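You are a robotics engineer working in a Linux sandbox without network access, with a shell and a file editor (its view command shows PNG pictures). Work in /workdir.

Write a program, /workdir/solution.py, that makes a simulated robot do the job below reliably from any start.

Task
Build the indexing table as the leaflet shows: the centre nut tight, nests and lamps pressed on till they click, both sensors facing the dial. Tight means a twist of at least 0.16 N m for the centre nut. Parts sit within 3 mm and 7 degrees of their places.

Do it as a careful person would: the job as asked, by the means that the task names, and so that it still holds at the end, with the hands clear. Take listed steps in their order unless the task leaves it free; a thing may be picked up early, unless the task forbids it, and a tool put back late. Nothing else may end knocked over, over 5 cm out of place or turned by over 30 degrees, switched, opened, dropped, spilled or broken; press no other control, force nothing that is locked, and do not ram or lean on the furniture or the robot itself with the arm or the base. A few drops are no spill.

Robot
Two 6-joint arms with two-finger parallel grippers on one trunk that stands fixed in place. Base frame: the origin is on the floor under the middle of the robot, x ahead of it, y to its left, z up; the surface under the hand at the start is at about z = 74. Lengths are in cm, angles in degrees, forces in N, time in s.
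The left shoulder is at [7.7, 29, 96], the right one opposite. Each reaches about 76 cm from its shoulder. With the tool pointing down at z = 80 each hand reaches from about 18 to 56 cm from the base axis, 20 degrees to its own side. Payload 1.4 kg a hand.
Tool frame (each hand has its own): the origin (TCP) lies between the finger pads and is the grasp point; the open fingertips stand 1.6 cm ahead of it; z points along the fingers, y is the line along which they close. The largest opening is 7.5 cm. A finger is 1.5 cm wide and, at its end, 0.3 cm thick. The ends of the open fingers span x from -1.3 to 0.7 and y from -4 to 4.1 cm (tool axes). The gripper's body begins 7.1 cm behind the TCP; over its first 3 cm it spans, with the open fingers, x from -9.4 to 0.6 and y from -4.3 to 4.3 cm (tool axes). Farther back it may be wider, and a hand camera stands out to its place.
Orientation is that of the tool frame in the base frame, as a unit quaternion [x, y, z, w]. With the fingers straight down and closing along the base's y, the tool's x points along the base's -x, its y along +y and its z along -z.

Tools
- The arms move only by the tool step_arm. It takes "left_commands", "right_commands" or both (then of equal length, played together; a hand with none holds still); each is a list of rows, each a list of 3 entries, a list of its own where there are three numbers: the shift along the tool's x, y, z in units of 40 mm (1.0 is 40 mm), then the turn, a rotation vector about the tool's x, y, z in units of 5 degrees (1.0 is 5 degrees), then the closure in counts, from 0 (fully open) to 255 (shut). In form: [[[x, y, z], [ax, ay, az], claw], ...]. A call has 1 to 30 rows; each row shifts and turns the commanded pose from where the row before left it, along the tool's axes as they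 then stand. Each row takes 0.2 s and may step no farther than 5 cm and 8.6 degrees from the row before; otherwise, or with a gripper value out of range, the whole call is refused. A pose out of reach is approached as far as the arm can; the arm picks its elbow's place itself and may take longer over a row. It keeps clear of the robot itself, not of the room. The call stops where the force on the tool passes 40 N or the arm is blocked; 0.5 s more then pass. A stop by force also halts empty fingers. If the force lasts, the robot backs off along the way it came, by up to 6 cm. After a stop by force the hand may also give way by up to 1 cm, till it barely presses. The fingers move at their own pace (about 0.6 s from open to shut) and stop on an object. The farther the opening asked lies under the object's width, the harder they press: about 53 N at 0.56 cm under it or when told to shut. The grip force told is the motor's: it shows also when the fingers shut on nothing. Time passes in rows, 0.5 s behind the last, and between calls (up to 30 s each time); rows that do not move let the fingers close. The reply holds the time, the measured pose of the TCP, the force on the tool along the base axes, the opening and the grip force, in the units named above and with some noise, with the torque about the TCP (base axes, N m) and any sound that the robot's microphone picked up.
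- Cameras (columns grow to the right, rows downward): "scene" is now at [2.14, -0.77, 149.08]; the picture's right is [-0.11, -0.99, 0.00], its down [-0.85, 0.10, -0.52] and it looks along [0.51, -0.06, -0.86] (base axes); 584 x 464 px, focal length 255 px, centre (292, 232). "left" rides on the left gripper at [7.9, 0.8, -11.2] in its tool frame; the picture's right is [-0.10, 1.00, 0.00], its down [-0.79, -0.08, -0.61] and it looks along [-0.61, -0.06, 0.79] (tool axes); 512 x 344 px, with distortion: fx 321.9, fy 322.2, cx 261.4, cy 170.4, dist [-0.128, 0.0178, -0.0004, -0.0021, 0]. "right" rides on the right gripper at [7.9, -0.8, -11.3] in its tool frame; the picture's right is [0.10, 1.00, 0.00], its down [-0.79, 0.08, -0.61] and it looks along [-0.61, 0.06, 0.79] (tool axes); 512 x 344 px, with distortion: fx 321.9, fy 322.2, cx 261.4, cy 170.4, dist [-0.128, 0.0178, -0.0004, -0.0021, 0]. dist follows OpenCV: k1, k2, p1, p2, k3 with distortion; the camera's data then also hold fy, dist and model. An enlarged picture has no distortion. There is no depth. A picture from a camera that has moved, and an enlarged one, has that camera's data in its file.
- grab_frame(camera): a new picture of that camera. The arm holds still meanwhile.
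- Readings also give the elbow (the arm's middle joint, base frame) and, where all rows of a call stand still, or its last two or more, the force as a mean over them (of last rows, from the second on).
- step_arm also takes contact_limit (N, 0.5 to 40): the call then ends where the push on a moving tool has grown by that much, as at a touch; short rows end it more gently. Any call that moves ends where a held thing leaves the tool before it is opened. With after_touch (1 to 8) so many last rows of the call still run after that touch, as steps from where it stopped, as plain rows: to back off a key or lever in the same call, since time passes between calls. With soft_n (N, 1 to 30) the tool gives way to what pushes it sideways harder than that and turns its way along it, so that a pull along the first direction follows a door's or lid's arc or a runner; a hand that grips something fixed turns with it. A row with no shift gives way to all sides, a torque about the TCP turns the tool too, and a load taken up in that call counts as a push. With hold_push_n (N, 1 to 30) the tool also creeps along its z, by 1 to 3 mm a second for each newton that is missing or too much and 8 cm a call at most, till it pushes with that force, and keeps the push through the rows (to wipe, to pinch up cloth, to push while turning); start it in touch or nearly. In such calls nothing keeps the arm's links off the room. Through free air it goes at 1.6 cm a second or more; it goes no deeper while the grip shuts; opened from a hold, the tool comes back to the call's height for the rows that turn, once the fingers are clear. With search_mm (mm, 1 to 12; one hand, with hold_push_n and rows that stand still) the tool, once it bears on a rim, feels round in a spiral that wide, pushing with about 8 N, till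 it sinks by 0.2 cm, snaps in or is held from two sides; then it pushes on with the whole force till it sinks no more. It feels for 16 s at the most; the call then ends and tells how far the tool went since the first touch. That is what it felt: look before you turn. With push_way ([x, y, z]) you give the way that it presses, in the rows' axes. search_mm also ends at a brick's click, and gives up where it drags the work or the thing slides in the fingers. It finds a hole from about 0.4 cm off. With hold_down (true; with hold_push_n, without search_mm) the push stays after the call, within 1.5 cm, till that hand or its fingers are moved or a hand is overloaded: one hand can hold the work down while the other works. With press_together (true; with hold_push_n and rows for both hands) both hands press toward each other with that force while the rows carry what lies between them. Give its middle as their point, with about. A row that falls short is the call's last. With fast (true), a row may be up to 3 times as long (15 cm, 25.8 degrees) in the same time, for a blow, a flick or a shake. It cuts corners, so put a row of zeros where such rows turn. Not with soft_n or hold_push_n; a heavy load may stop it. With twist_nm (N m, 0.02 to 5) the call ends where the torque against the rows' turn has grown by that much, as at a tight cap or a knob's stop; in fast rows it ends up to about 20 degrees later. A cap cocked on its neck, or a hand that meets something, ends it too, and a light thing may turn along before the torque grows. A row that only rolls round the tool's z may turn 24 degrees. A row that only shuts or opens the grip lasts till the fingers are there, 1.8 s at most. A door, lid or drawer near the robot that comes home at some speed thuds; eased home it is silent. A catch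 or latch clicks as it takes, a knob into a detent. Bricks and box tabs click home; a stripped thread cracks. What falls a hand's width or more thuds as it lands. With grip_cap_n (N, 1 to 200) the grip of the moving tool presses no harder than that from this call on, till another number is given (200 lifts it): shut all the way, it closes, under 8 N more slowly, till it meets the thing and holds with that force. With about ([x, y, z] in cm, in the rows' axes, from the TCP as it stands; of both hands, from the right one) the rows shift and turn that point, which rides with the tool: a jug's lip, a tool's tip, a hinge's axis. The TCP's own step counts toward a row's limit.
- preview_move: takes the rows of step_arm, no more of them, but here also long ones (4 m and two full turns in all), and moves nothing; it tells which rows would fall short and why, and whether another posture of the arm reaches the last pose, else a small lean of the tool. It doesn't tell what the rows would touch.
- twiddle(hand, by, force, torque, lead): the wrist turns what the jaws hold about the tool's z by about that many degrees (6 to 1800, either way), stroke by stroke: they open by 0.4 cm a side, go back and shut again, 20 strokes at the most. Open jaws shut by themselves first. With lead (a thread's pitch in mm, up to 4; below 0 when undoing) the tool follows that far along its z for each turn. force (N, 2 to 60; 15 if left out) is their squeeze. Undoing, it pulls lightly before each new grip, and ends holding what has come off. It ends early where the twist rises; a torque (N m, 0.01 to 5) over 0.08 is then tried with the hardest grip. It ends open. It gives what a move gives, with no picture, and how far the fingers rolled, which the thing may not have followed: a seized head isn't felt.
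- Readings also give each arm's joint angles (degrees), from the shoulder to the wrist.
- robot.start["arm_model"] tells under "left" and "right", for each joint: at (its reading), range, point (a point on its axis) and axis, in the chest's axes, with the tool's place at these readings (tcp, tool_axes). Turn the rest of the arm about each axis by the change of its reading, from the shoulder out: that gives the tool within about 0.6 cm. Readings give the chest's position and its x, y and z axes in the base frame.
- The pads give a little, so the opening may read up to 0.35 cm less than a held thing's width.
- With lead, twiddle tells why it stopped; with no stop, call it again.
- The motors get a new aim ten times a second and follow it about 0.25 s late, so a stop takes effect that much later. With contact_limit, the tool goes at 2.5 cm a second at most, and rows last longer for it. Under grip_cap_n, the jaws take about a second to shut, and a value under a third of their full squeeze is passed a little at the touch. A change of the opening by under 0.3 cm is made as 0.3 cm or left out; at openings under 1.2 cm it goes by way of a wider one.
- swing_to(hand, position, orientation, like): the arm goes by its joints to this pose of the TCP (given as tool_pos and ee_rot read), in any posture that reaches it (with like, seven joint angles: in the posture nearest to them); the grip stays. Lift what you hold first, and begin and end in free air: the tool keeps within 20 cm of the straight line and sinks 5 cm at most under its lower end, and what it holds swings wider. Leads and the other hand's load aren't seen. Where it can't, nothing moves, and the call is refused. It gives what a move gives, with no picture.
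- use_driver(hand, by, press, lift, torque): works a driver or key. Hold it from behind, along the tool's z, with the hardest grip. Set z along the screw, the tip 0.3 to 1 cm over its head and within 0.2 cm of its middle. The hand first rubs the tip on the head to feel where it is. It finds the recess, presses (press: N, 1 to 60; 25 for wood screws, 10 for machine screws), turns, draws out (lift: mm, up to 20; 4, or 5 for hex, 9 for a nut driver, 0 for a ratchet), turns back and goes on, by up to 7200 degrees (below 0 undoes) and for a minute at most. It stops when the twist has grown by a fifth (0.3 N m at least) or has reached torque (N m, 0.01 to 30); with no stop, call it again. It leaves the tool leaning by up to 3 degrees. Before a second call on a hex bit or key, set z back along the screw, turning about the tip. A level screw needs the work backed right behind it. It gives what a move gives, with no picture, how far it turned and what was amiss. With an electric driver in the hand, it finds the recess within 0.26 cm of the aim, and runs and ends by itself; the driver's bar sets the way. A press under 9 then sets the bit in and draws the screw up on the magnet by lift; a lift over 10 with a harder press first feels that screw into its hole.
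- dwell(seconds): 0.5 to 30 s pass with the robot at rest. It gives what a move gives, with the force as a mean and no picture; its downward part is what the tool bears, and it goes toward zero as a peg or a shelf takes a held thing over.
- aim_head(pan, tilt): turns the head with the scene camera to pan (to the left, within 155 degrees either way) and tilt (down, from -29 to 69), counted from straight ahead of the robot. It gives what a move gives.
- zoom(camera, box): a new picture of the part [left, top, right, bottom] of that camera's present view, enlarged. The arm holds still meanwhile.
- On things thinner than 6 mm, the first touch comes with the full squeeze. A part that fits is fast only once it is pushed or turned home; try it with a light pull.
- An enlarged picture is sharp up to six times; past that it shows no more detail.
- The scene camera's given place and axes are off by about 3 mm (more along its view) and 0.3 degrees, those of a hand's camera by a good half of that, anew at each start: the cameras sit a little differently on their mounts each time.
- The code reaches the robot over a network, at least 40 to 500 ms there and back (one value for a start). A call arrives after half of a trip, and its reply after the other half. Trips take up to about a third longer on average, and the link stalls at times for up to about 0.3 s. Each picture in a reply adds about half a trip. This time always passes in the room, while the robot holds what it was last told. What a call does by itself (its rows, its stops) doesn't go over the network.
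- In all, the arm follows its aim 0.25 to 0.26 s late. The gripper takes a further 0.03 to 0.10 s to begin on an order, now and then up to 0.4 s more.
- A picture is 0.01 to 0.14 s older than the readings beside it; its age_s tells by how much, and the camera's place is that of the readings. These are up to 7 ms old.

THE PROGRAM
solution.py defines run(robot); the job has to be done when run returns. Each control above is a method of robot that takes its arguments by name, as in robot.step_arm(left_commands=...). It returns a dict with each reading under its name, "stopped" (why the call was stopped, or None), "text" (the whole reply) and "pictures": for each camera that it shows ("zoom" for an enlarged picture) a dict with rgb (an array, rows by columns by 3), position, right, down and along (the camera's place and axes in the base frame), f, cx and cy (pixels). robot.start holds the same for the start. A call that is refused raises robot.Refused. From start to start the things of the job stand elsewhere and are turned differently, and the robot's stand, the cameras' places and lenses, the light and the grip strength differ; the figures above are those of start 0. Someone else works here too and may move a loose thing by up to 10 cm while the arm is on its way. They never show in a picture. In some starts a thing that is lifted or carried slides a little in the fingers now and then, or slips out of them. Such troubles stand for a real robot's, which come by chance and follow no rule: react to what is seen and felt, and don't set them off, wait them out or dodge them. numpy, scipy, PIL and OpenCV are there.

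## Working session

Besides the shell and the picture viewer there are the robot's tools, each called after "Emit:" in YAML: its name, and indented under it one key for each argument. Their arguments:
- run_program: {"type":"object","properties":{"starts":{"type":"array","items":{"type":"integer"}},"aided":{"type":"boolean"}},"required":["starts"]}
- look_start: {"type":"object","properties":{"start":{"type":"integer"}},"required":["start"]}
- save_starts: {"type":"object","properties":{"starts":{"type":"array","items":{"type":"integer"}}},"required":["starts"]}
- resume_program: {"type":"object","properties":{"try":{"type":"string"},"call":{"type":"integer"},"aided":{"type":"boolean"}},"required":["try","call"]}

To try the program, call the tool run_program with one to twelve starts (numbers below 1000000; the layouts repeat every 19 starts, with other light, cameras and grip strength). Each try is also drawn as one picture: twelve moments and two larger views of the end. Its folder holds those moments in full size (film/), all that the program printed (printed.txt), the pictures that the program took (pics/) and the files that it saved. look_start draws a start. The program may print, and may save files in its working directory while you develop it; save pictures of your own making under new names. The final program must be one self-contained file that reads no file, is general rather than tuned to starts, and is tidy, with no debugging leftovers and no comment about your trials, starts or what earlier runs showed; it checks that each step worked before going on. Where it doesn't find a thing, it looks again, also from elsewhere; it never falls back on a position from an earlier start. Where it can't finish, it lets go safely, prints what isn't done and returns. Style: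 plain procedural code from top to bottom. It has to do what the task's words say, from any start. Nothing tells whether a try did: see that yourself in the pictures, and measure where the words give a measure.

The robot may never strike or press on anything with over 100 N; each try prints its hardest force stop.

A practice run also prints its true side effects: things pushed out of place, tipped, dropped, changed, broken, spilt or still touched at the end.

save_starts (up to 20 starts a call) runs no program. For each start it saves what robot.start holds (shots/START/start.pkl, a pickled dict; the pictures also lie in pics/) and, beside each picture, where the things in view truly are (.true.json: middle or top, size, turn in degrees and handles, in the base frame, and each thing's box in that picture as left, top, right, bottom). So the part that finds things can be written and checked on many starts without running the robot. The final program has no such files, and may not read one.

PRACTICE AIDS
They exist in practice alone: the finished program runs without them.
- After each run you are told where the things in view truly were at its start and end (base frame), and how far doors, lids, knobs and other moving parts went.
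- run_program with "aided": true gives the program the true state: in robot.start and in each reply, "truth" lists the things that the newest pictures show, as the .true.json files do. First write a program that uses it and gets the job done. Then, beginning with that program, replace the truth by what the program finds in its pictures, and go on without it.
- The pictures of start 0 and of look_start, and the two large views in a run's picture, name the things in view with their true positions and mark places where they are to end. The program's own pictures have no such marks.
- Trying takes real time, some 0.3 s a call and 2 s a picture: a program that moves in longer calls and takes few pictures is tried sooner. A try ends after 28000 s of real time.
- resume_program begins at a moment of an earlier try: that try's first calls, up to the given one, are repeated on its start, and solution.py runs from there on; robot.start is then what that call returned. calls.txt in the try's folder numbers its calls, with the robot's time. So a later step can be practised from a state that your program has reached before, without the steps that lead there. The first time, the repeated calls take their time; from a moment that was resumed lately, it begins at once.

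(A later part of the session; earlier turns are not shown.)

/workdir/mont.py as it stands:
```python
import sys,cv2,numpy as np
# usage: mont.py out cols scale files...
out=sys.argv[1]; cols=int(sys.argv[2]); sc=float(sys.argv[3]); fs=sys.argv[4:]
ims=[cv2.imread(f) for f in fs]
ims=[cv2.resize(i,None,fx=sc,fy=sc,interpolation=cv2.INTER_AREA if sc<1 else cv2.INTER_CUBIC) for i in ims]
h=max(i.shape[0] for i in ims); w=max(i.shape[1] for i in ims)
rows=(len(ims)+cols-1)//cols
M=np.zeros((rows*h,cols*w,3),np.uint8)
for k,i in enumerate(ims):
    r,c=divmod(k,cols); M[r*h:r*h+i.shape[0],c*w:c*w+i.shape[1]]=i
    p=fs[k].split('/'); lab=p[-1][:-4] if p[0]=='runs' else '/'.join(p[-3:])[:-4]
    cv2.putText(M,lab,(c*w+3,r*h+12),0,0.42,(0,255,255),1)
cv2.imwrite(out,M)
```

Emit:
run_program:
  starts: [100,101,102,103,104,105,106,107,108,109,110,111]

```text
start 100: the program ran to its end; ended at 1609 s after 994 calls; force stops 0; side effects: none; picture: runs/038_start100/film.png
truly, at the start (base frame, cm): short bush middle [34.3, -13.0, 74.6], turned 39.0 degrees; tall bush middle [37.5, 18.3, 74.9], turned -6.0 degrees; drive crank middle [33.7, -28.8, 75.4], turned -89.0 degrees; star wheel middle [37.6, 29.9, 75.8], turned -140.0 degrees; dial plate middle [58.3, 45.2, 75.1], turned 14.0 degrees; red workpiece middle [58.8, -27.6, 75.2], turned 70.0 degrees; yellow workpiece middle [43.2, -35.9, 75.2], turned 5.0 degrees; green workpiece middle [64.6, -14.0, 75.2], turned -93.0 degrees; blue workpiece middle [42.4, -49.1, 75.2], turned 24.0 degrees; sensor post middle [37.6, 46.8, 77.6], turned 44.0 degrees; light sensor middle [35.3, 41.1, 75.4], turned -49.0 degrees; sensor post middle [48.2, 30.0, 77.6], turned -61.0 degrees; light sensor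 middle [54.2, 20.2, 75.4], turned -102.0 degrees; centre nut middle [43.8, 42.2, 74.8], turned 142.0 degrees; dial nest middle [43.8, -42.2, 74.9], turned 116.0 degrees; dial nest middle [50.9, -33.9, 74.9], turned 145.0 degrees
truly, at the end (base frame, cm): tall bush middle [46.0, 2.0, 77.5], turned -118.0 degrees; drive crank middle [46.0, -6.0, 79.2], turned -90.0 degrees; star wheel middle [46.0, 2.0, 80.2], turned 180.0 degrees; dial plate middle [46.0, 2.0, 82.1], turned -1.0 degrees; red workpiece middle [40.6, 2.0, 83.9], turned 29.0 degrees; yellow workpiece middle [45.9, -3.4, 83.9], turned -64.0 degrees; green workpiece middle [51.4, 2.0, 83.9], turned -94.0 degrees; blue workpiece middle [46.0, 7.4, 83.9], turned -11.0 degrees; sensor post middle [55.6, 2.0, 80.2], turned 90.0 degrees; light sensor middle [46.0, 11.2, 84.2], turned 0.0 degrees; sensor post middle [46.0, 11.6, 80.2], turned 90.0 degrees; light sensor middle [55.2, 2.0, 84.2], turned -90.0 degrees; centre nut middle [46.0, 2.0, 84.1], turned -179.0 degrees; dial nest middle [46.1, 7.4, 82.6], turned -123.0 degrees; dial nest middle [51.4, 1.9, 82.6], turned -167.0 degrees; dial nest middle [40.6, 2.0, 82.6], turned 111.0 degrees

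start 101: the program ran to its end; ended at 2167 s after 1227 calls; force stops 0; side effects: none; picture: runs/038_start101/film.png
truly, at the start (base frame, cm): short bush middle [33.1, -18.0, 74.6], turned 91.0 degrees; tall bush middle [33.9, 6.9, 74.9], turned -50.0 degrees; drive crank middle [38.6, -57.1, 75.4], turned 58.0 degrees; star wheel middle [38.2, 16.6, 75.8], turned -76.0 degrees; dial plate middle [53.8, 20.1, 75.1], turned -173.0 degrees; red workpiece middle [49.0, -43.9, 75.2], turned -79.0 degrees; yellow workpiece middle [38.9, -39.6, 75.2], turned -14.0 degrees; green workpiece middle [69.3, -45.4, 75.2], turned 101.0 degrees; blue workpiece middle [32.1, -43.5, 75.2], turned 18.0 degrees; sensor post middle [38.7, 29.5, 77.6], turned -54.0 degrees; sensor post middle [54.3, 38.9, 77.6], turned -3.0 degrees; light sensor middle [62.1, 6.1, 75.4], turned -103.0 degrees; centre nut middle [31.6, -0.1, 74.8], turned -174.0 degrees; dial nest middle [31.5, -33.8, 74.9], turned -133.0 degrees; dial nest middle [40.8, -30.3, 74.9], turned 66.0 degrees; dial nest middle [55.4, -58.8, 74.9], turned 143.0 degrees
truly, at the end (base frame, cm): short bush middle [46.0, -15.0, 77.2], turned 11.0 degrees; tall bush middle [46.0, -8.0, 77.5], turned -50.0 degrees; drive crank middle [46.0, -16.0, 79.2], turned -90.0 degrees; star wheel middle [46.0, -8.0, 80.2], turned -89.0 degrees; dial plate middle [46.0, -8.0, 82.1], turned -179.0 degrees; red workpiece middle [40.6, -8.1, 83.9], turned 106.0 degrees; yellow workpiece middle [46.0, -13.4, 83.9], turned -18.0 degrees; green workpiece middle [51.4, -8.0, 83.9], turned 104.0 degrees; blue workpiece middle [45.9, -2.7, 83.9], turned -53.0 degrees; sensor post middle [46.0, 1.6, 80.2],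 turned -90.0 degrees; light sensor middle [55.2, -8.0, 84.2], turned -90.0 degrees; sensor post middle [55.6, -8.0, 80.2], turned 0.0 degrees; light sensor middle [46.0, 1.2, 84.2], turned 0.0 degrees; centre nut middle [46.0, -8.0, 84.1], turned -104.0 degrees; dial nest middle [51.4, -8.0, 82.6], turned -1.0 degrees; dial nest middle [45.9, -2.6, 82.6], turned 132.0 degrees
crank: the hand can't set it there with this grip
crank: it slipped out of the fingers

start 102: the program ran to its end; ended at 1580 s after 1045 calls; force stops 0; side effects: none; picture: runs/038_start102/film.png
truly, at the start (base frame, cm): short bush middle [62.8, -21.2, 74.6], turned -5.0 degrees; tall bush middle [48.5, 46.2, 74.9], turned 120.0 degrees; drive crank middle [34.7, -27.3, 75.4], turned -38.0 degrees; star wheel middle [60.8, 18.5, 75.8], turned -140.0 degrees; dial plate middle [64.8, 36.7, 75.1], turned -30.0 degrees; red workpiece middle [55.5, -45.6, 75.2], turned -148.0 degrees; yellow workpiece middle [32.0, -41.0, 75.2], turned 109.0 degrees; green workpiece middle [38.3, -46.6, 75.2], turned 141.0 degrees; blue workpiece middle [60.2, -35.9, 75.2], turned -28.0 degrees; sensor post middle [36.9, 30.2, 77.6], turned 13.0 degrees; light sensor middle [34.3, 41.1, 75.4], turned 116.0 degrees; sensor post middle [45.6, 17.2, 77.6], turned 44.0 degrees; light sensor middle [48.3, 32.2, 75.4], turned 170.0 degrees; centre nut middle [39.2, 49.4, 74.8], turned 14.0 degrees; dial nest middle [54.7, -20.3, 74.9], turned 168.0 degrees; dial nest middle [47.6, -48.0, 74.9], turned -164.0 degrees
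truly, at the end (base frame, cm): short bush middle [46.0, -5.0, 77.2], turned 14.0 degrees; tall bush middle [46.0, 2.0, 77.5], turned -31.0 degrees; drive crank middle [46.0, -6.0, 79.2], turned -90.0 degrees; star wheel middle [46.0, 2.0, 80.2], turned 179.0 degrees; dial plate middle [46.0, 2.0, 82.1], turned -91.0 degrees; red workpiece middle [40.7, 2.1, 83.9], turned -89.0 degrees; yellow workpiece middle [46.0, -3.4, 83.9], turned 64.0 degrees; green workpiece middle [51.4, 2.0, 83.9], turned 97.0 degrees; blue workpiece middle [46.1, 7.4, 83.9], turned -11.0 degrees; sensor post middle [55.6, 2.0, 80.2], turned 91.0 degrees; light sensor middle [46.0, 11.1, 84.2], turned -2.0 degrees; sensor post middle [46.0, 11.6, 80.2], turned 89.0 degrees; light sensor middle [55.2, 2.0, 84.2], turned -89.0 degrees; centre nut middle [46.0, 2.0, 84.1], turned 3.0 degrees; dial nest middle [40.6, 2.1, 82.6], turned -158.0 degrees; dial nest middle [51.4, 1.9, 82.6], turned -100.0 degrees
nest for yellow: it isn't where it was

start 103: the program ran to its end; ended at 1563 s after 1030 calls; force stops 0; side effects: none; picture: runs/038_start103/film.png
truly, at the start (base frame, cm): short bush middle [31.3, 1.0, 74.6], turned -121.0 degrees; tall bush middle [31.9, -7.8, 74.9], turned -52.0 degrees; drive crank middle [35.3, -41.1, 75.4], turned -112.0 degrees; star wheel middle [35.7, 26.9, 75.8], turned 13.0 degrees; dial plate middle [53.5, 29.0, 75.1], turned -82.0 degrees; red workpiece middle [54.6, -28.1, 75.2], turned -84.0 degrees; yellow workpiece middle [39.7, -26.0, 75.2], turned -140.0 degrees; green workpiece middle [32.1, -21.4, 75.2], turned 100.0 degrees; blue workpiece middle [65.9, -47.1, 75.2], turned 86.0 degrees; sensor post middle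 [37.0, 44.2, 77.6], turned 77.0 degrees; light sensor middle [35.4, 36.5, 75.4], turned 98.0 degrees; sensor post middle [42.4, 40.9, 77.6], turned 138.0 degrees; light sensor middle [41.7, 50.2, 75.4], turned -78.0 degrees; centre nut middle [77.0, 24.4, 74.8], turned -59.0 degrees; dial nest middle [54.8, -22.3, 74.9], turned 78.0 degrees; dial nest middle [43.9, -19.3, 74.9], turned -40.0 degrees
truly, at the end (base frame, cm): short bush middle [46.0, -5.0, 77.2], turned -141.0 degrees; tall bush middle [46.0, 2.0, 77.5], turned -161.0 degrees; drive crank middle [46.0, -6.0, 79.2], turned -90.0 degrees; star wheel middle [46.0, 2.0, 80.2], turned 1.0 degrees; dial plate middle [46.0, 2.0, 82.1], turned 1.0 degrees; red workpiece middle [40.6, 2.0, 83.9], turned -139.0 degrees; yellow workpiece middle [46.1, -3.4, 83.9], turned 144.0 degrees; green workpiece middle [51.4, 2.0, 83.9], turned 100.0 degrees; blue workpiece middle [46.0, 7.4, 83.9], turned 178.0 degrees; sensor post middle [46.0, 11.6, 80.2], turned 180.0 degrees; light sensor middle [46.0, 11.2, 84.2], turned 0.0 degrees; sensor post middle [55.6, 2.0, 80.2], turned 179.0 degrees; light sensor middle [55.1, 2.0, 84.2], turned -90.0 degrees; centre nut middle [46.0, 2.0, 84.1], turned -29.0 degrees; dial nest middle [40.6, 1.9, 82.6], turned 74.0 degrees; dial nest middle [46.0, 7.4, 82.6], turned 86.0 degrees
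dial: it isn't where it was

start 104: the program ran to its end; ended at 1977 s after 1217 calls; force stops 0; side effects: none; picture: runs/038_start104/film.png
truly, at the start (base frame, cm): short bush middle [50.0, -51.8, 74.6], turned 142.0 degrees; tall bush middle [31.1, 2.3, 74.9], turned 6.0 degrees; drive crank middle [30.7, -21.2, 75.4], turned -136.0 degrees; star wheel middle [31.9, 14.2, 75.8], turned 83.0 degrees; dial plate middle [54.0, 22.6, 75.1], turned -160.0 degrees; red workpiece middle [32.3, -39.8, 75.2], turned -116.0 degrees; yellow workpiece middle [41.1, -49.3, 75.2], turned -32.0 degrees; green workpiece middle [33.9, -10.1, 75.2], turned -136.0 degrees; blue workpiece middle [39.3, -35.8, 75.2], turned 45.0 degrees; light sensor middle [62.3, 44.7, 75.4], turned -113.0 degrees; sensor post middle [40.6, 20.0, 77.6], turned 122.0 degrees; light sensor middle [67.7, 0.4, 75.4], turned -106.0 degrees; centre nut middle [61.5, 4.4, 74.8], turned -110.0 degrees; dial nest middle [67.1, -37.1, 74.9], turned -125.0 degrees; dial nest middle [32.9, -32.4, 74.9], turned 26.0 degrees; dial nest middle [62.7, -20.0, 74.9], turned -165.0 degrees
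truly, at the end (base frame, cm): tall bush middle [46.0, -3.0, 77.5], turned -44.0 degrees; drive crank middle [46.0, -11.0, 79.2], turned -90.0 degrees; star wheel middle [46.0, -3.0, 80.2], turned -91.0 degrees; dial plate middle [46.0, -3.0, 82.1], turned -91.0 degrees; red workpiece middle [40.6, -2.9, 83.9], turned 75.0 degrees; yellow workpiece middle [45.9, -8.4, 83.9], turned -36.0 degrees; green workpiece middle [51.4, -3.1, 83.9], turned -136.0 degrees; blue workpiece middle [46.1, 2.3, 83.9], turned -151.0 degrees; sensor post middle [46.0, 6.6, 80.2], turned -91.0 degrees; light sensor middle [55.2, -3.0, 84.2], turned -90.0 degrees; sensor post middle [55.6, -3.0, 80.2], turned 90.0 degrees; light sensor middle [46.0, 6.1, 84.2], turned -1.0 degrees; centre nut middle [46.0, -3.0, 84.1], turned -70.0 degrees; dial nest middle [40.6, -2.9, 82.6], turned -152.0 degrees; dial nest middle [51.4, -3.1, 82.6], turned 131.0 degrees; dial nest middle [45.9, -8.4, 82.6], turned 146.0 degrees
left sensor: the jaws missed it

start 105: the program ran to its end; ended at 1708 s after 1075 calls; force stops 0; side effects: none; picture: runs/038_start105/film.png
truly, at the start (base frame, cm): short bush middle [41.4, -20.5, 74.6], turned -68.0 degrees; tall bush middle [40.8, 17.9, 74.9], turned 43.0 degrees; drive crank middle [37.8, -48.2, 75.4], turned 167.0 degrees; star wheel middle [37.9, 34.0, 75.8], turned -140.0 degrees; dial plate middle [56.4, 23.9, 75.1], turned -171.0 degrees; red workpiece middle [66.5, -41.7, 75.2], turned -50.0 degrees; yellow workpiece middle [53.7, -47.6, 75.2], turned 110.0 degrees; green workpiece middle [33.7, -16.6, 75.2], turned 168.0 degrees; blue workpiece middle [44.0, -32.7, 75.2], turned 51.0 degrees; sensor post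 middle [68.0, 46.6, 77.6], turned -84.0 degrees; light sensor middle [51.9, 45.3, 75.4], turned -81.0 degrees; sensor post middle [69.0, 41.8, 77.6], turned 170.0 degrees; light sensor middle [58.1, 35.8, 75.4], turned 107.0 degrees; centre nut middle [34.9, 18.4, 74.8], turned -43.0 degrees; dial nest middle [68.5, -34.6, 74.9], turned -165.0 degrees; dial nest middle [55.5, -19.8, 74.9], turned 35.0 degrees
truly, at the end (base frame, cm): short bush middle [46.0, -5.0, 77.2], turned 170.0 degrees; tall bush middle [46.0, 2.0, 77.5], turned -127.0 degrees; drive crank middle [46.0, -6.0, 79.2], turned -90.0 degrees; star wheel middle [46.0, 2.0, 80.2], turned 91.0 degrees; dial plate middle [46.0, 2.0, 82.1], turned -179.0 degrees; red workpiece middle [40.5, 1.9, 83.9], turned -76.0 degrees; yellow workpiece middle [46.1, -3.4, 83.9], turned -39.0 degrees; green workpiece middle [51.4, 2.1, 83.9], turned -136.0 degrees; blue workpiece middle [45.9, 7.4, 83.9], turned 11.0 degrees; sensor post middle [46.0, 11.6, 80.2], turned -180.0 degrees; light sensor middle [55.2, 2.0, 84.2], turned -90.0 degrees; sensor post middle [55.6, 2.0, 80.2], turned 90.0 degrees; light sensor middle [46.0, 11.2, 84.2], turned 0.0 degrees; centre nut middle [46.0, 2.0, 84.1], turned 67.0 degrees; dial nest middle [40.6, 1.9, 82.6], turned 175.0 degrees; dial nest middle [46.1, -3.4, 82.6], turned -143.0 degrees
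short bush: it isn't where it was

start 106: the program ran to its end; ended at 1581 s after 1074 calls; force stops 0; side effects: none; picture: runs/038_start106/film.png
truly, at the start (base frame, cm): short bush middle [43.5, -19.5, 74.6], turned 153.0 degrees; tall bush middle [62.8, -1.2, 74.9], turned 15.0 degrees; drive crank middle [34.4, -31.2, 75.4], turned 15.0 degrees; star wheel middle [38.5, 21.8, 75.8], turned 89.0 degrees; dial plate middle [54.7, 27.7, 75.1], turned -39.0 degrees; red workpiece middle [46.7, -45.8, 75.2], turned -170.0 degrees; yellow workpiece middle [39.8, -40.5, 75.2], turned 173.0 degrees; green workpiece middle [56.7, -45.9, 75.2], turned 173.0 degrees; sensor post middle [30.4, 14.6, 77.6], turned 162.0 degrees; light sensor middle [64.0, 47.4, 75.4], turned 156.0 degrees; sensor post middle [32.9, 48.2, 77.6], turned 53.0 degrees; light sensor middle [50.7, 47.1, 75.4], turned -135.0 degrees; centre nut middle [37.2, 34.0, 74.8], turned -82.0 degrees; dial nest middle [61.2, -34.0, 74.9], turned 117.0 degrees; dial nest middle [31.3, -8.6, 74.9], turned -134.0 degrees; dial nest middle [46.8, -38.3, 74.9], turned -172.0 degrees
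truly, at the end (base frame, cm): short bush middle [46.0, -5.0, 77.2], turned 113.0 degrees; tall bush middle [46.0, 2.0, 77.5], turned 11.0 degrees; drive crank middle [45.9, -6.0, 79.2], turned -92.0 degrees; star wheel middle [46.0, 2.0, 80.2], turned -1.0 degrees; dial plate middle [46.0, 2.0, 82.1], turned -1.0 degrees; red workpiece middle [40.6, 2.0, 83.9], turned 121.0 degrees; yellow workpiece middle [45.9, -3.4, 83.9], turned 128.0 degrees; green workpiece middle [51.3, 1.9, 83.9], turned 174.0 degrees; blue workpiece middle [46.0, 7.4, 83.9], turned 138.0 degrees; sensor post middle [46.0, 11.6, 80.2], turned -180.0 degrees; light sensor middle [46.0, 11.1, 84.2], turned 0.0 degrees; sensor post middle [55.6, 2.0, 80.2], turned 91.0 degrees; light sensor middle [55.2, 2.0, 84.2], turned -89.0 degrees; centre nut middle [46.0, 2.0, 84.1], turned -112.0 degrees; dial nest middle [51.4, 1.9, 82.6], turned 175.0 degrees; dial nest middle [46.1, 7.4, 82.6], turned -44.0 degrees
tall bush: the arm met something

start 107: the program ran to its end; ended at 1544 s after 1049 calls; force stops 0; side effects: none; picture: runs/038_start107/film.png
truly, at the start (base frame, cm): short bush middle [52.4, -29.2, 74.6], turned -20.0 degrees; tall bush middle [48.5, 40.7, 74.9], turned 51.0 degrees; drive crank middle [51.5, -48.7, 75.4], turned 150.0 degrees; star wheel middle [69.4, 44.6, 75.8], turned -176.0 degrees; dial plate middle [54.0, 23.5, 75.1], turned -158.0 degrees; red workpiece middle [30.6, -26.8, 75.2], turned 171.0 degrees; yellow workpiece middle [31.0, -13.9, 75.2], turned -132.0 degrees; green workpiece middle [69.9, -25.3, 75.2], turned -64.0 degrees; blue workpiece middle [67.7, -37.0, 75.2], turned 21.0 degrees; sensor post middle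 [37.7, 24.8, 77.6], turned -41.0 degrees; light sensor middle [70.6, 30.4, 75.4], turned 138.0 degrees; sensor post middle [42.7, 38.9, 77.6], turned 84.0 degrees; light sensor middle [47.8, 48.8, 75.4], turned -20.0 degrees; centre nut middle [33.1, 12.5, 74.8], turned 32.0 degrees; dial nest middle [44.7, -23.8, 74.9], turned 64.0 degrees; dial nest middle [33.2, -45.5, 74.9], turned 116.0 degrees
truly, at the end (base frame, cm): short bush middle [46.0, -5.0, 77.2], turned -32.0 degrees; tall bush middle [46.0, 2.0, 77.5], turned 52.0 degrees; drive crank middle [46.0, -6.0, 79.2], turned -90.0 degrees; dial plate middle [46.0, 2.0, 82.1], turned 1.0 degrees; red workpiece middle [40.5, 1.9, 83.9], turned 112.0 degrees; yellow workpiece middle [46.0, -3.4, 83.9], turned 140.0 degrees; green workpiece middle [51.3, 2.0, 83.9], turned -62.0 degrees; blue workpiece middle [45.9, 7.4, 83.9], turned 111.0 degrees; sensor post middle [46.0, 11.6, 80.2], turned 90.0 degrees; light sensor middle [46.0, 11.2, 84.2], turned 1.0 degrees; sensor post middle [55.6, 2.0, 80.2], turned 1.0 degrees; light sensor middle [55.2, 2.0, 84.2], turned -89.0 degrees; centre nut middle [46.0, 2.0, 84.1], turned 82.0 degrees; dial nest middle [46.0, -3.4, 82.6], turned 30.0 degrees; dial nest middle [45.9, 7.4, 82.6], turned -135.0 degrees; dial nest middle [40.6, 1.9, 82.6], turned -19.0 degrees
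left post: it slipped out of the fingers

start 108: the program ran to its end; ended at 1859 s after 1077 calls; force stops 0; side effects: none; picture: runs/038_start108/film.png
truly, at the start (base frame, cm): short bush middle [59.7, -23.4, 74.6], turned 17.0 degrees; tall bush middle [39.3, 49.5, 74.9], turned -65.0 degrees; drive crank middle [73.4, -18.3, 75.4], turned -36.0 degrees; star wheel middle [40.6, 57.9, 75.8], turned 165.0 degrees; dial plate middle [55.9, 37.3, 75.1], turned 139.0 degrees; red workpiece middle [40.4, -8.6, 75.2], turned -50.0 degrees; yellow workpiece middle [70.6, -35.8, 75.2], turned 157.0 degrees; green workpiece middle [64.3, 13.8, 75.2], turned -130.0 degrees; blue workpiece middle [32.7, -19.9, 75.2], turned 144.0 degrees; sensor post middle [57.1, 58.7, 77.6], turned -92.0 degrees; light sensor middle [51.2, 53.8, 75.4], turned -16.0 degrees; sensor post middle [34.3, 32.6, 77.6], turned -158.0 degrees; light sensor middle [34.7, 40.4, 75.4], turned 109.0 degrees; centre nut middle [33.4, 10.3, 74.8], turned 126.0 degrees; dial nest middle [47.7, -16.4, 74.9], turned -160.0 degrees; dial nest middle [45.6, -31.1, 74.9], turned -63.0 degrees
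truly, at the end (base frame, cm): short bush middle [46.0, 5.0, 77.2], turned 22.0 degrees; tall bush middle [46.0, 12.0, 77.5], turned 154.0 degrees; drive crank middle [46.0, 4.0, 79.2], turned -90.0 degrees; star wheel middle [46.0, 12.0, 80.2], turned 91.0 degrees; dial plate middle [46.0, 12.0, 82.1], turned -178.0 degrees; red workpiece middle [40.6, 11.8, 83.9], turned 129.0 degrees; yellow workpiece middle [46.2, 6.6, 83.9], turned 162.0 degrees; green workpiece middle [51.4, 12.2, 83.9], turned -130.0 degrees; blue workpiece middle [45.8, 17.4, 83.9], turned -127.0 degrees; sensor post middle [46.0, 21.6, 80.2], turned -180.0 degrees; light sensor middle [55.1, 12.0, 84.2], turned -90.0 degrees; sensor post middle [55.6, 12.0, 80.2], turned 180.0 degrees; light sensor middle [46.0, 21.2, 84.2], turned 0.0 degrees; centre nut middle [46.0, 12.0, 84.1], turned -64.0 degrees; dial nest middle [51.4, 12.2, 82.6], turned 132.0 degrees; dial nest middle [40.6, 11.8, 82.6], turned 6.0 degrees
tall bush: it isn't where it was
far post: it slipped out of the fingers

start 109: the program ran to its end; ended at 1843 s after 1103 calls; force stops 0; side effects: none; picture: runs/038_start109/film.png
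truly, at the start (base frame, cm): short bush middle [58.5, -23.2, 74.6], turned -75.0 degrees; tall bush middle [30.3, -2.2, 74.9], turned -41.0 degrees; drive crank middle [47.3, -25.4, 75.4], turned -6.0 degrees; star wheel middle [36.0, 36.0, 75.8], turned -74.0 degrees; dial plate middle [51.4, 34.5, 75.1], turned 0.0 degrees; red workpiece middle [70.8, -17.1, 75.2], turned -170.0 degrees; yellow workpiece middle [46.9, -12.8, 75.2], turned 138.0 degrees; green workpiece middle [65.6, 3.2, 75.2], turned -15.0 degrees; blue workpiece middle [51.4, -38.7, 75.2], turned -6.0 degrees; sensor post middle [41.6, 55.0, 77.6], turned 84.0 degrees; light sensor middle [36.0, 55.8, 75.4], turned -52.0 degrees; sensor post middle [31.0, 48.1, 77.6], turned 19.0 degrees; light sensor middle [66.3, 53.5, 75.4], turned 82.0 degrees; centre nut middle [62.1, 27.7, 74.8], turned -96.0 degrees; dial nest middle [58.6, -16.5, 74.9], turned 161.0 degrees; dial nest middle [62.3, 12.0, 74.9], turned 175.0 degrees
truly, at the end (base frame, cm): drive crank middle [46.0, 4.0, 79.2], turned -90.0 degrees; star wheel middle [46.0, 12.0, 80.2], turned -90.0 degrees; dial plate middle [46.0, 12.0, 82.1], turned -180.0 degrees; red workpiece middle [40.7, 12.0, 83.9], turned -144.0 degrees; yellow workpiece middle [46.0, 6.7, 83.9], turned 53.0 degrees; green workpiece middle [51.4, 12.0, 83.9], turned -15.0 degrees; blue workpiece middle [46.0, 17.4, 83.9], turned 85.0 degrees; sensor post middle [46.0, 21.6, 80.2], turned -179.0 degrees; light sensor middle [55.2, 12.0, 84.2], turned -90.0 degrees; sensor post middle [55.6, 12.0, 80.2], turned -90.0 degrees; light sensor middle [46.0, 21.1, 84.2], turned 2.0 degrees; centre nut middle [46.0, 12.0, 84.1], turned -96.0 degrees; dial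 nest middle [46.1, 6.6, 82.6], turned -139.0 degrees; dial nest middle [40.6, 12.0, 82.6], turned -178.0 degrees; dial nest middle [46.0, 17.4, 82.6], turned -173.0 degrees; dial nest middle [51.4, 12.0, 82.6], turned -28.0 degrees

start 110: the program ran to its end; ended at 1445 s after 1041 calls; force stops 0; side effects: none; picture: runs/038_start110/film.png
truly, at the start (base frame, cm): short bush middle [33.1, -18.6, 74.6], turned -138.0 degrees; tall bush middle [41.2, 43.3, 74.9], turned -98.0 degrees; drive crank middle [35.9, -28.4, 75.4], turned 28.0 degrees; star wheel middle [33.9, 27.1, 75.8], turned -155.0 degrees; dial plate middle [56.6, 25.1, 75.1], turned 175.0 degrees; yellow workpiece middle [54.5, -34.8, 75.2], turned -81.0 degrees; green workpiece middle [48.9, -28.7, 75.2], turned 92.0 degrees; blue workpiece middle [38.1, -41.7, 75.2], turned 173.0 degrees; sensor post middle [35.1, 17.5, 77.6], turned 136.0 degrees; light sensor middle [44.8, 21.2, 75.4], turned 47.0 degrees; sensor post middle [43.3, 32.9, 77.6], turned -38.0 degrees; light sensor middle [53.1, 52.6, 75.4], turned -174.0 degrees; centre nut middle [33.0, 9.9, 74.8], turned -164.0 degrees; dial nest middle [61.9, -12.4, 74.9], turned -168.0 degrees; dial nest middle [32.8, -1.2, 74.9], turned -147.0 degrees; dial nest middle [52.8, -44.3, 74.9], turned 101.0 degrees
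truly, at the end (base frame, cm): tall bush middle [46.0, 2.0, 77.5], turned 117.0 degrees; drive crank middle [46.0, -6.0, 79.2], turned -90.0 degrees; star wheel middle [46.0, 2.0, 80.2], turned 90.0 degrees; dial plate middle [46.0, 2.0, 82.1], turned -180.0 degrees; red workpiece middle [40.6, 2.0, 83.9], turned -58.0 degrees; yellow workpiece middle [46.0, -3.4, 83.9], turned -169.0 degrees; green workpiece middle [51.4, 2.0, 83.9], turned 26.0 degrees; blue workpiece middle [46.0, 7.4, 83.9], turned 130.0 degrees; sensor post middle [55.6, 2.0, 80.2], turned 91.0 degrees; light sensor middle [46.0, 11.2, 84.2], turned 0.0 degrees; sensor post middle [46.0, 11.6, 80.2], turned -180.0 degrees; light sensor middle [55.2, 2.0, 84.2], turned -89.0 degrees; centre nut middle [46.0, 2.0, 84.1], turned -176.0 degrees; dial nest middle [40.6, 2.0, 82.6], turned 146.0 degrees; dial nest middle [46.0, 7.4, 82.6], turned 78.0 degrees; dial nest middle [51.4, 2.0, 82.6], turned 156.0 degrees

start 111: the program ran to its end; ended at 2288 s after 1306 calls; force stops 0; side effects: none; picture: runs/038_start111/film.png
truly, at the start (base frame, cm): short bush middle [39.2, -14.2, 74.6], turned 106.0 degrees; tall bush middle [37.7, 12.8, 74.9], turned 161.0 degrees; drive crank middle [59.6, -34.2, 75.4], turned -101.0 degrees; star wheel middle [38.3, 32.4, 75.8], turned 39.0 degrees; dial plate middle [55.3, 36.1, 75.1], turned -94.0 degrees; red workpiece middle [46.3, -21.6, 75.2], turned 128.0 degrees; yellow workpiece middle [40.8, -26.1, 75.2], turned -174.0 degrees; green workpiece middle [50.1, -14.3, 75.2], turned -56.0 degrees; blue workpiece middle [42.5, -48.5, 75.2], turned -170.0 degrees; sensor post middle [40.2, 21.5, 77.6], turned -68.0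 degrees; sensor post middle [70.5, 51.4, 77.6], turned -29.0 degrees; light sensor middle [41.9, 43.3, 75.4], turned -10.0 degrees; centre nut middle [55.2, 55.4, 74.8], turned -15.0 degrees; dial nest middle [36.6, -0.8, 74.9], turned -103.0 degrees; dial nest middle [67.8, -17.5, 74.9], turned 52.0 degrees; dial nest middle [70.3, -0.6, 74.9], turned -77.0 degrees
truly, at the end (base frame, cm): short bush middle [51.0, 0.0, 77.2], turned -158.0 degrees; tall bush middle [51.0, 7.0, 77.5], turned 11.0 degrees; drive crank middle [51.0, -1.0, 79.2], turned -90.0 degrees; star wheel middle [51.0, 7.0, 80.2], turned 90.0 degrees; dial plate middle [51.0, 7.0, 82.1], turned -90.0 degrees; red workpiece middle [45.6, 7.1, 83.9], turned 69.0 degrees; yellow workpiece middle [50.9, 1.6, 83.9], turned 114.0 degrees; green workpiece middle [56.4, 6.9, 83.9], turned -57.0 degrees; blue workpiece middle [51.0, 12.4, 83.9], turned 174.0 degrees; sensor post middle [60.6, 7.0, 80.2], turned 0.0 degrees; light sensor middle [51.0, 16.2, 84.2], turned 1.0 degrees; sensor post middle [51.0, 16.6, 80.2], turned 1.0 degrees; light sensor middle [60.2, 7.0, 84.2], turned -90.0 degrees; centre nut middle [51.0, 7.0, 84.1], turned -14.0 degrees; dial nest middle [51.0, 12.4, 82.6], turned 57.0 degrees; dial nest middle [51.0, 1.6, 82.6], turned 93.0 degrees
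left sensor: it doesn't sit right
left sensor: something is in the way on the bench
```

```bash
cd /workdir; cp -r src src_038; for s in $(seq 100 111); do echo "== $s $(grep -E 'END|FAILED|CRASH' runs/038_start$s/log.txt | tr '\n' ' ')"; grep -E 'TROUBLE|HINT' runs/038_start$s/log.txt | cut -c1-150; done; python3 mont.py v/a.png 4 0.66 runs/038_start1{00,01,02,03,04,05,06,07,08,09,10,11}/s_end.jpg
```

```text
== 100 [994 1608] END 20 real 1425.126 
== 101 [1227 2165] END 20 real 1800.856 
[177 307] TROUBLE crank the hand can't set it there with this grip 
[223 374] TROUBLE crank it slipped out of the fingers 
== 102 [1045 1580] END 20 real 1507.44 
[513 812] TROUBLE nest for yellow it isn't where it was 
== 103 [1030 1562] END 20 real 1455.025 
[199 305] TROUBLE dial it isn't where it was 
== 104 [1217 1976] END 20 real 1787.139 
[1032 1692] TROUBLE left sensor the jaws missed it 
== 105 [1075 1708] END 20 real 1569.185 
[98 158] TROUBLE short bush it isn't where it was 
== 106 [1074 1580] END 20 real 1613.917 
[72 102] TROUBLE tall bush the arm met something 
== 107 [1049 1544] END 20 real 1565.58 
[826 1225] TROUBLE left post it slipped out of the fingers 
== 108 [1077 1858] END 20 real 1707.078 
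[53 89] TROUBLE tall bush it isn't where it was 
[832 1434] TROUBLE far post it slipped out of the fingers 
== 109 [1103 1843] END 20 real 1611.38 
== 110 [1041 1445] END 20 real 1391.062 
== 111 [1306 2287] END 20 real 2173.594 
[1053 1753] TROUBLE left sensor it doesn't sit right 
[1103 1879] TROUBLE left sensor something is in the way on the bench 
```

View /workdir/v/a.png

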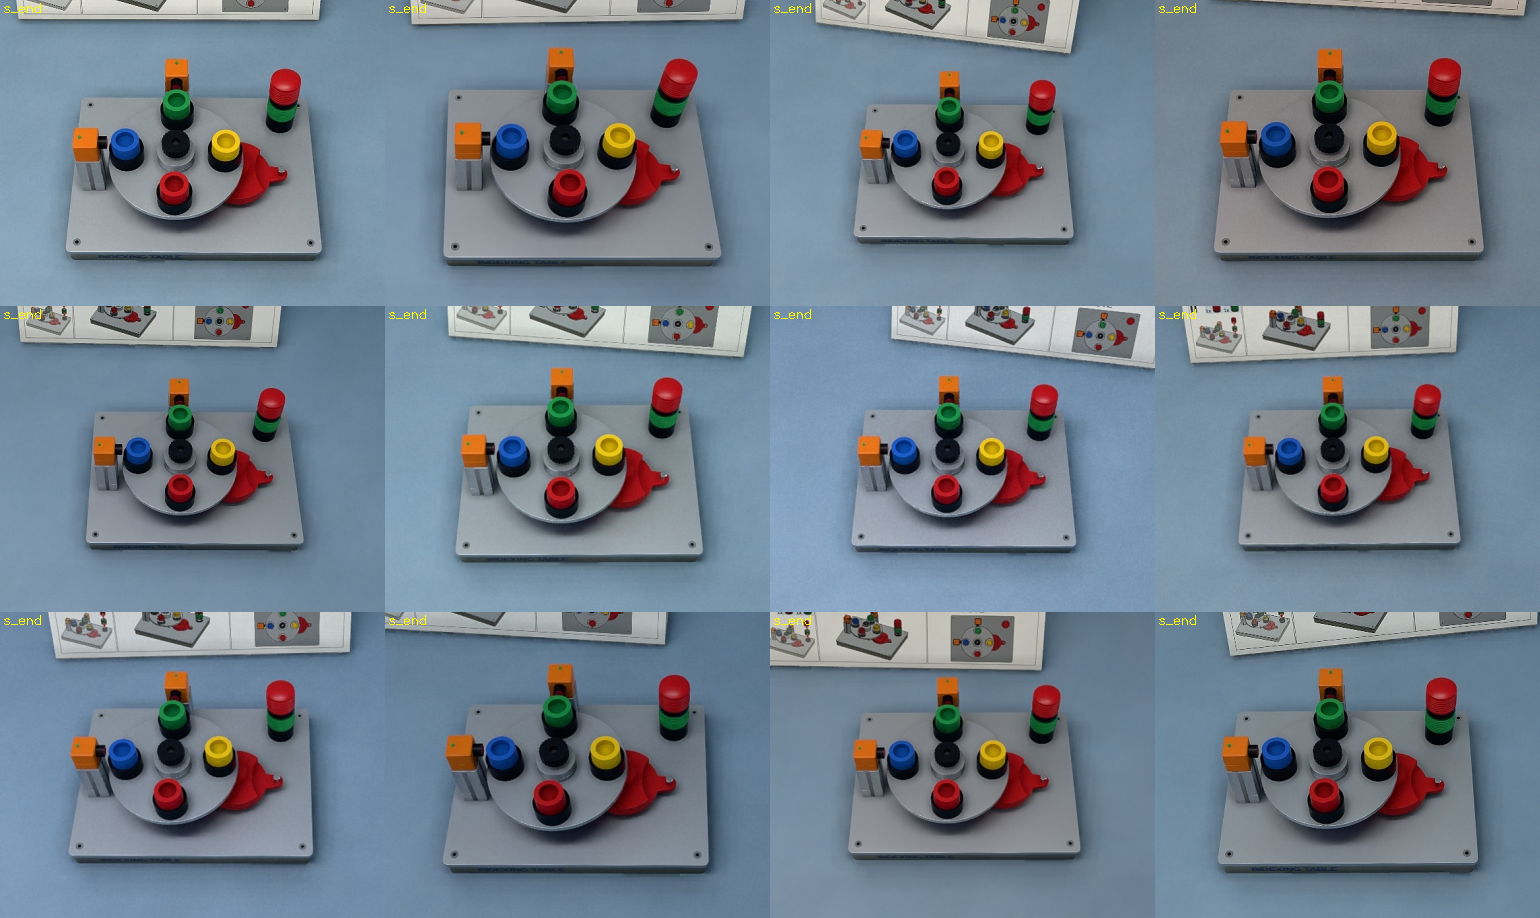

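```bash
cd /workdir && cat lg.sh; ./lg.sh 038_start101 150 245 170 | head -50; echo ======; ./lg.sh 038_start106 50 74 200 | head -20
```

```text
#!/bin/bash
# lg.sh run_start from to [width]
awk -F'[][ ]' -v a=$2 -v b=$3 '$2>=a && $2<=b' runs/$1/log.txt | grep -v "   fit" | sed 's/array//g; s/  */ /g' | cut -c1-${4:-150}
[154 273] SEATED short bush [-0.01 0.01 0.01 -0.24 -0.02 0. ] 1.0 44
[154 273] checkpoint crank call 154
[154 273] CARRY crank -> crank right tilt 0.0 short 0.0 cost 0.6 from [ 38.15 -57.41 74. ] lean 0
[159 282] look crank 1.901 [-0.5 0.08 0.22 -0.2 0.57 0.32]
[161 285] look crank 1.798 [ 0.03 -0.02 0.18 -0.34 0.98 -0.13]
[176 305] look crank 1.771 [ 0.1 -0.05 0.22 -0.33 1.22 -0.12]
[176 305] grip miss [-0.12 0. -0.12]
[177 307] gap 2.43
[177 307] turn cost inf
[177 307] TROUBLE crank the hand can't set it there with this grip 
[181 314] pull 1.083
[181 314] turn cost 0.0
[184 319] hold [ 0.06 0.04 0.03 -0.02 -0.12 0.3 ] 0.835 loose [-0.04 -0.07 0.03 -0.04 0.15 0.09] 0.851 
[185 322] sink 0.0 [-0.12 -0.08 0.29 -0.14 0.27 0.09]
[186 324] sink -0.709 [-0.09 -0.1 0.18 -0.24 0.17 0. ]
[203 335] missing []
[203 335] SURVEY []
[203 335] CARRY crank -> crank right tilt 10.0 short 0.0 cost 0.699 from [ 36.32 -64.66 74. ] lean 0
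[207 352] look crank 1.758 [-0.32 -0.35 0.31 -0.51 0.39 0.38]
[209 354] look crank 1.88 [-0.07 -0.11 0.29 -0.84 0.58 0. ]
[219 367] look crank 1.916 [-0.02 -0.07 0.38 -0.97 0.61 0.09]
[219 367] grip miss [-0.1 0.03 -0.19]
[220 369] gap 2.5
[220 369] turn cost 0.651
[222 373] step_arm r 22 F [-0.5, 0.5, -1.8] gap 0.0 30.1 stopped in row 6 (right hand): the held thing left the tool; the commanded pose is now the measured one 
[223 374] TROUBLE crank it slipped out of the fingers 
[239 382] missing ['crank']
[239 382] find crank True [(0.9, [40.3, -56.9, 74.1], 0), (0.88, [40.3, -57.0, 74.0], 0), (0.64, [40.3, -56.9, 74.0], 0)]
[239 382] SURVEY [('crank', ([ 40.31, -56.98, 74. ]), False)]
[239 382] CARRY crank -> crank right tilt -10.0 short 0.0 cost 0.92 from [ 40.31 -56.98 74. ] lean 0
[243 424] look crank 1.933 [-0.26 -0.46 0.3 -0.35 0.05 0.05]
[245 427] look crank 1.875 [ 0.03 -0.02 0.26 -0.7 0.14 -0.21]
======
[53 81] look tall bush 2.048 [ 0.45 -0.04 -0.27 0.01 -0.07 -0. ]
[55 83] look tall bush 2.076 [ 0.06 0.15 -0.32 -0.03 -0.02 -0. ]
[68 95] look tall bush 1.937 [ 0.18 0.13 -0.13 -0.14 0.08 -0. ]
[68 95] grip miss [-0.15 0.04 -0.09]
[69 97] gap 2.66
[69 97] turn cost 2.381
[71 101] step_arm r 10 F [-2.7, -2.4, -3.3] gap 2.66 56.5 stopped in row 10 (right hand): the arm was blocked; the commanded pose is now the measured one 
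[72 102] TROUBLE tall bush the arm met something 
```

```bash
cd /workdir && ./lg.sh 038_start104 955 1075 170 | grep -v -E 'still|sink|hover' | head -60; echo ======; ./lg.sh 038_start111 985 1200 170 | grep -v -E 'still|anyhow' | head -90
```

```text
[958 1569] hold [-0. -0. 0.01 0.03 -0.03 0. ] 0.779 loose [-0.01 -0. 0.02 0.04 -0.12 0. ] 0.779 
[966 1588] HOME left post 4 [-0.06 0.07 -0.03 -0.22 0.09 -1.65]
[971 1592] SEATED left post [ 0. -0.01 -0.01 0.09 0.38 -1.08] 0.786 154
[971 1592] checkpoint far_sensor call 971
[971 1592] CARRY sensor -> far sensor left tilt 40.0 short 0.0 cost 3.38 from [63.6 44.54 74. ] lean 0
[976 1603] look sensor 1.87 [ 0.04 0.11 -0.41 -0.06 -0.04 -0.14]
[976 1603] alike 1.825 [1.83 1.83 1.56]
[978 1607] look sensor 1.79 [ 0.08 -0.03 -0.46 -0.11 -0.1 0.04]
[992 1624] look sensor 1.727 [ 0.08 -0.09 -0.39 -0.15 -0.12 -0. ]
[992 1624] grip miss [-0.04 0.01 -0.08]
[993 1626] gap 2.52
[993 1626] turn cost 2.094
[999 1638] hold [ 0. -0.02 0.03 -0. 0.08 0.01] 0.827 loose [ 0.08 0.02 0.08 0.01 0.52 -0. ] 0.872 
[1000 1638] carrier far post [-0. -0.01 0. 0.01 -0. 0.11] 0.714 21 yaw -0.279
[1004 1649] HOME far sensor 0 [ 0.08 0.04 -0.23 -0.19 -0.16 0.09]
[1008 1653] carrier far post [ 0.01 0. -0. 0. 0.02 -0.18] 0.832 113 yaw -0.456
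[1009 1653] alike 1.843 [1.84 1.84 1.71]
[1009 1653] SEATED far sensor [-0.04 -0.02 -0.05 -0.01 0.2 0.3 ] 0.892 111
[1009 1653] checkpoint left_sensor call 1009
[1009 1653] CARRY sensor -> (([46., 30.]), 0) left tilt 58.5 short 0.0 cost 16.464 from [69.57 0.56 74. ] lean 0
[1014 1669] look sensor 1.7 [ 0.43 0.76 -0.41 -0.03 -0.14 0.3 ]
[1014 1669] alike 1.666 [1.67 1.67 1.45]
[1016 1672] look sensor 1.753 [ 0.06 0.02 -0.19 -0.03 -0.02 -0.61]
[1026 1684] look sensor 1.715 [ 0.04 0.02 -0.41 -0.02 -0.06 -0.58]
[1026 1684] grip miss [0.02 0.03 0.25]
[1031 1690] look sensor 1.776 [ 0.05 0.03 -0.44 -0. -0.14 -0.49]
[1031 1690] grip miss [0.06 0.02 0.09]
[1032 1692] gap 3.28
[1032 1692] TROUBLE left sensor the jaws missed it 
[1046 1702] missing []
[1046 1702] SURVEY []
[1046 1702] CARRY sensor -> (([46., 30.]), 0) left tilt 49.5 short 0.9 cost 18.351 from [68.99 0.15 74. ] lean 0
[1050 1722] look sensor 1.747 [-0.23 -0.09 -0.29 0.06 -0.02 -0.89]
[1050 1722] alike 1.75 [1.75 1.75 1.65]
[1052 1726] look sensor 1.745 [ 0.18 0.21 -0.29 0.1 0.04 -0.4 ]
[1065 1741] look sensor 1.649 [ 0.32 0.24 -0.35 0.16 0.19 -0.77]
[1065 1741] grip miss [ 0.01 0.02 -0.3 ]
[1074 1751] look sensor 1.671 [ 0.32 0.22 -0.33 0.25 0.36 -0.7 ]
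[1074 1751] grip miss [-0.03 -0.07 -0.36]
======
[990 1645] look sensor 1.718 [ 0.11 -0.02 -0.24 0.31 0.07 0.12]
[990 1645] grip miss [-0.59 -0.03 -0.6 ]
[999 1655] look sensor 1.783 [-0.24 0.05 -0.1 0.36 0.08 2.09]
[999 1655] grip miss [ 0.42 -0. -0.03]
[1008 1665] look sensor 1.684 [-0.22 0.03 -0.2 0.31 0.09 -1.03]
[1008 1665] grip miss [-0.09 -0.04 0.09]
[1009 1667] gap 2.52
[1009 1667] turn cost 0.703
[1015 1678] hold [ 0.02 -0.02 0.06 0.01 0.12 0. ] 0.602 loose [-0.52 0.06 -0.01 0.04 16.5 -0. ] 0.716 
[1016 1678] carrier left post [ 0.01 0.01 0.01 0. 0. -0.27] 0.811 132 yaw 0.135
[1018 1684] hover 0 [-0.12 -0.13 1.57 -0.32 0.18 0.3 ]
[1019 1686] sink 0.4 [-0.12 -0.11 0.44 -0.04 0.15 0.19]
[1020 1689] sink -0.2 [ 0.01 -0.02 0.4 0.11 -0.23 0.14]
[1022 1694] hover 1 [ 0.03 0.02 1.37 -0.02 -0.06 0.14]
[1023 1696] sink 0.097 [ 0.04 -0.09 0.42 0.02 -0.16 0.02]
[1025 1701] hover 2 [-0.02 0.09 1.45 0.08 -0.04 0.19]
[1026 1704] sink 0.124 [ 0. -0.04 0.41 -0.01 -0.15 0.01]
[1027 1706] sink -0.2 [ 0.03 -0.02 0.38 0.01 -0.24 0.05]
[1030 1711] hold [-0.01 -0.01 0. 0.01 0.01 0. ] 0.469 loose [-0.16 0. -0.53 -0.02 14.52 -0. ] 0.663 SLID
[1031 1711] carrier left post [ 0.01 0. 0. -0. -0. -0.09] 0.77 122 yaw 0.044
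[1033 1717] hover 3 [ 0.06 0.01 1.29 -0.12 0.19 1.48]
[1034 1719] sink 0.082 [ 0.03 0.06 0.84 0.19 -0.19 -0.01]
[1036 1724] hover 4 [ 0.01 0.11 1.67 -0.05 -0.18 -1.54]
[1037 1726] sink 0.4 [ 0.18 0.06 0.87 -0.04 -0.52 -0.05]
[1039 1731] hover 5 [-0.05 -0.18 1.81 -0.07 -0.25 -0.13]
[1040 1733] sink 0.4 [ 0.03 -0.02 0.87 -0.07 -0.26 0.13]
[1043 1738] hold [ 0. 0. -0. -0.01 0.04 -0. ] 0.696 loose [-0.26 0.01 -0.08 0.01 6.8 0. ] 0.586 
[1044 1738] carrier left post [ 0.02 0.02 0.02 -0.01 0.01 0.25] 0.81 116 yaw 0.299
[1046 1744] hover 6 [-0.12 0.2 1.79 0.46 -0.05 2.99]
[1047 1746] sink 0.4 [-0.01 -0.14 0.46 -0.2 0.17 -0.04]
[1048 1749] sink -0.2 [ 0.04 -0.09 0.2 -0.04 -0.07 -0.03]
[1048 1749] HOME left sensor 6 [-0.18 -0.09 0.2 -0.03 -0.07 2.97]
[1052 1753] carrier left post [ 0.01 -0.01 0.02 0. 0.02 -0.22] 0.6 170 yaw 0.079
[1053 1753] alike 1.353 [1.47 1.46 1.43]
[1053 1753] SEATED left sensor [ -0.05 -1.35 1.41 -90.24 -0.15 0.16] 0.487 115
[1053 1753] TROUBLE left sensor it doesn't sit right 
[1068 1763] missing []
[1068 1763] SURVEY []
[1068 1763] CARRY sensor -> (([47.38, 30. ]), 90) left tilt 90.0 short 0.0 cost 35.852 from [50.16 17.33 84.31] lean 92
[1071 1803] look sensor 1.785 [ 0.44 0.06 -0.23 1.39 1.93 -7.43]
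[1071 1803] alike 1.761 [1.92 1.92 1.76]
[1071 1803] REPLAN [ 0.44 0.06 -0.23 2.56 0.42 82.56]
[1071 1803] CARRY sensor -> (([38.98, 54.98]), 90) left tilt 90.0 short 0.0 cost 25.212 from [49.96 16.87 84.31] lean 90
[1075 1838] look sensor 1.709 [-0.6 0.75 0.13 -2.83 0.68 1.44]
[1075 1838] alike 1.708 [1.71 1.71 1.69]
[1077 1844] look sensor 1.754 [ 0.07 0.32 0.1 0.03 -1.16 1.95]
[1083 1850] look sensor 1.781 [ 0.29 0.6 -0.43 7.34 -1.43 4.19]
[1083 1850] grip miss [ 0.49 -0.01 0.14]
[1091 1859] look sensor 1.534 [ 0.39 1.23 -0.23 7.86 -2.25 6.73]
[1091 1859] grip miss [-0.09 -0.58 0.18]
[1097 1865] look sensor 1.595 [ 0.36 1.06 -0.14 3.02 -5.32 5.4 ]
[1097 1865] grip miss [-0.05 0.06 -0.04]
[1098 1866] gap 2.52
[1098 1866] turn cost 1.942
[1102 1876] hold [-0.01 -0. -0. 0. -0. 0. ] 0.549 loose [-0.21 -0.54 -0.06 -0.01 0.01 -7.48] 0.587 
[1103 1879] sink 0.0 [ 0.53 2.47 -0.37 0.55 0.66 3.6 ]
[1103 1879] TROUBLE left sensor something is in the way on the bench 
[1106 1884] pull 1.896
[1106 1884] turn cost inf
[1106 1884] turn cost inf
[1106 1884] turn cost inf
[1106 1884] turn cost inf
[1106 1884] turn cost inf
[1121 1891] missing ['sensor']
[1121 1891] find sensor True [(0.88, [40.1, 53.3, 75.5], 90), (0.87, [39.7, 52.7, 76.3], 91), (0.85, [39.7, 52.7, 76.2], 91)]
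[1121 1891] SURVEY [('sensor', ([40.1 , 53.25, 75.45]), True)]
[1121 1891] CARRY sensor -> (([ 37.02, -15.98]), 90) left tilt 90.0 short 0.0 cost 23.594 from [40.1 53.25 75.45] lean 90
[1125 1930] look sensor 1.638 [-0.52 -0.72 0.14 -0.89 2.52 1.32]
[1125 1930] alike 1.634 [1.63 1.63 1.61]
[1127 1936] look sensor 1.8 [-0.09 -0.01 -0.1 -0.28 0.59 1.67]
[1134 1944] look sensor 1.911 [-0.12 -0.05 -0.07 0.35 -0.15 1.46]
[1134 1944] grip miss [-0. -0.05 -0.13]
[1135 1945] gap 2.74
[1135 1945] turn cost 0.299
[1140 1956] hold [-0. 0.01 -0.01 0.03 0.03 -0.01] 0.784 loose [-0.01 0. 0.03 0.05 0. 0.23] 0.841 
[1141 1958] sink 0.0 [ 0.51 -1.1 -0.17 -0.22 0.07 -1.17]
[1144 1963] CARRY sensor -> (([ 39.38, -15. ]), 90) right tilt 90.0 short 0.0 cost 16.289 from [ 37.26 -16.45 76.4 ] lean 90
[1150 2007] look sensor 1.673 [ 0.28 0.12 0.21 -0.76 -1.62 -2.09]
[1150 2007] alike 1.712 [1.88 1.85 1.75]
[1150 2007] REPLAN [ 0.21 0.16 2.91 128.37 123.77 0.95]
[1150 2007] CARRY sensor -> (([ 38., -15.]), 0) right tilt -35.0 short 0.0 cost 9.238 from [ 39.47 -14.55 76.23] lean 89
[1155 2030] look sensor 1.754 [-0.22 0.11 -0.49 0.88 1.59 -2.48]
[1155 2030] alike 1.767 [1.9 1.78 1.77]
[1155 2030] REPLAN [ -0.14 0.07 2.21 -179.06 3.87 2.49]
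[1155 2030] CARRY sensor -> (([46., 30.]), 0) left tilt 60.0 short 0.6 cost 18.779 from [ 37.99 -16.19 76.42] lean 89
[1161 2075] look sensor 1.965 [-0.59 0.06 -0.73 -0.07 1.91 0.2 ]
[1161 2075] alike 1.956 [1.96 1.96 1.96]
[1163 2083] look sensor 1.914 [ 0.18 0.01 -0.06 -0.12 0.05 0.2 ]
[1174 2095] look sensor 1.869 [ 0.22 -0. -0. -0.26 0.13 0.2 ]
[1174 2095] grip miss [-0.03 -0.02 -0.07]
```

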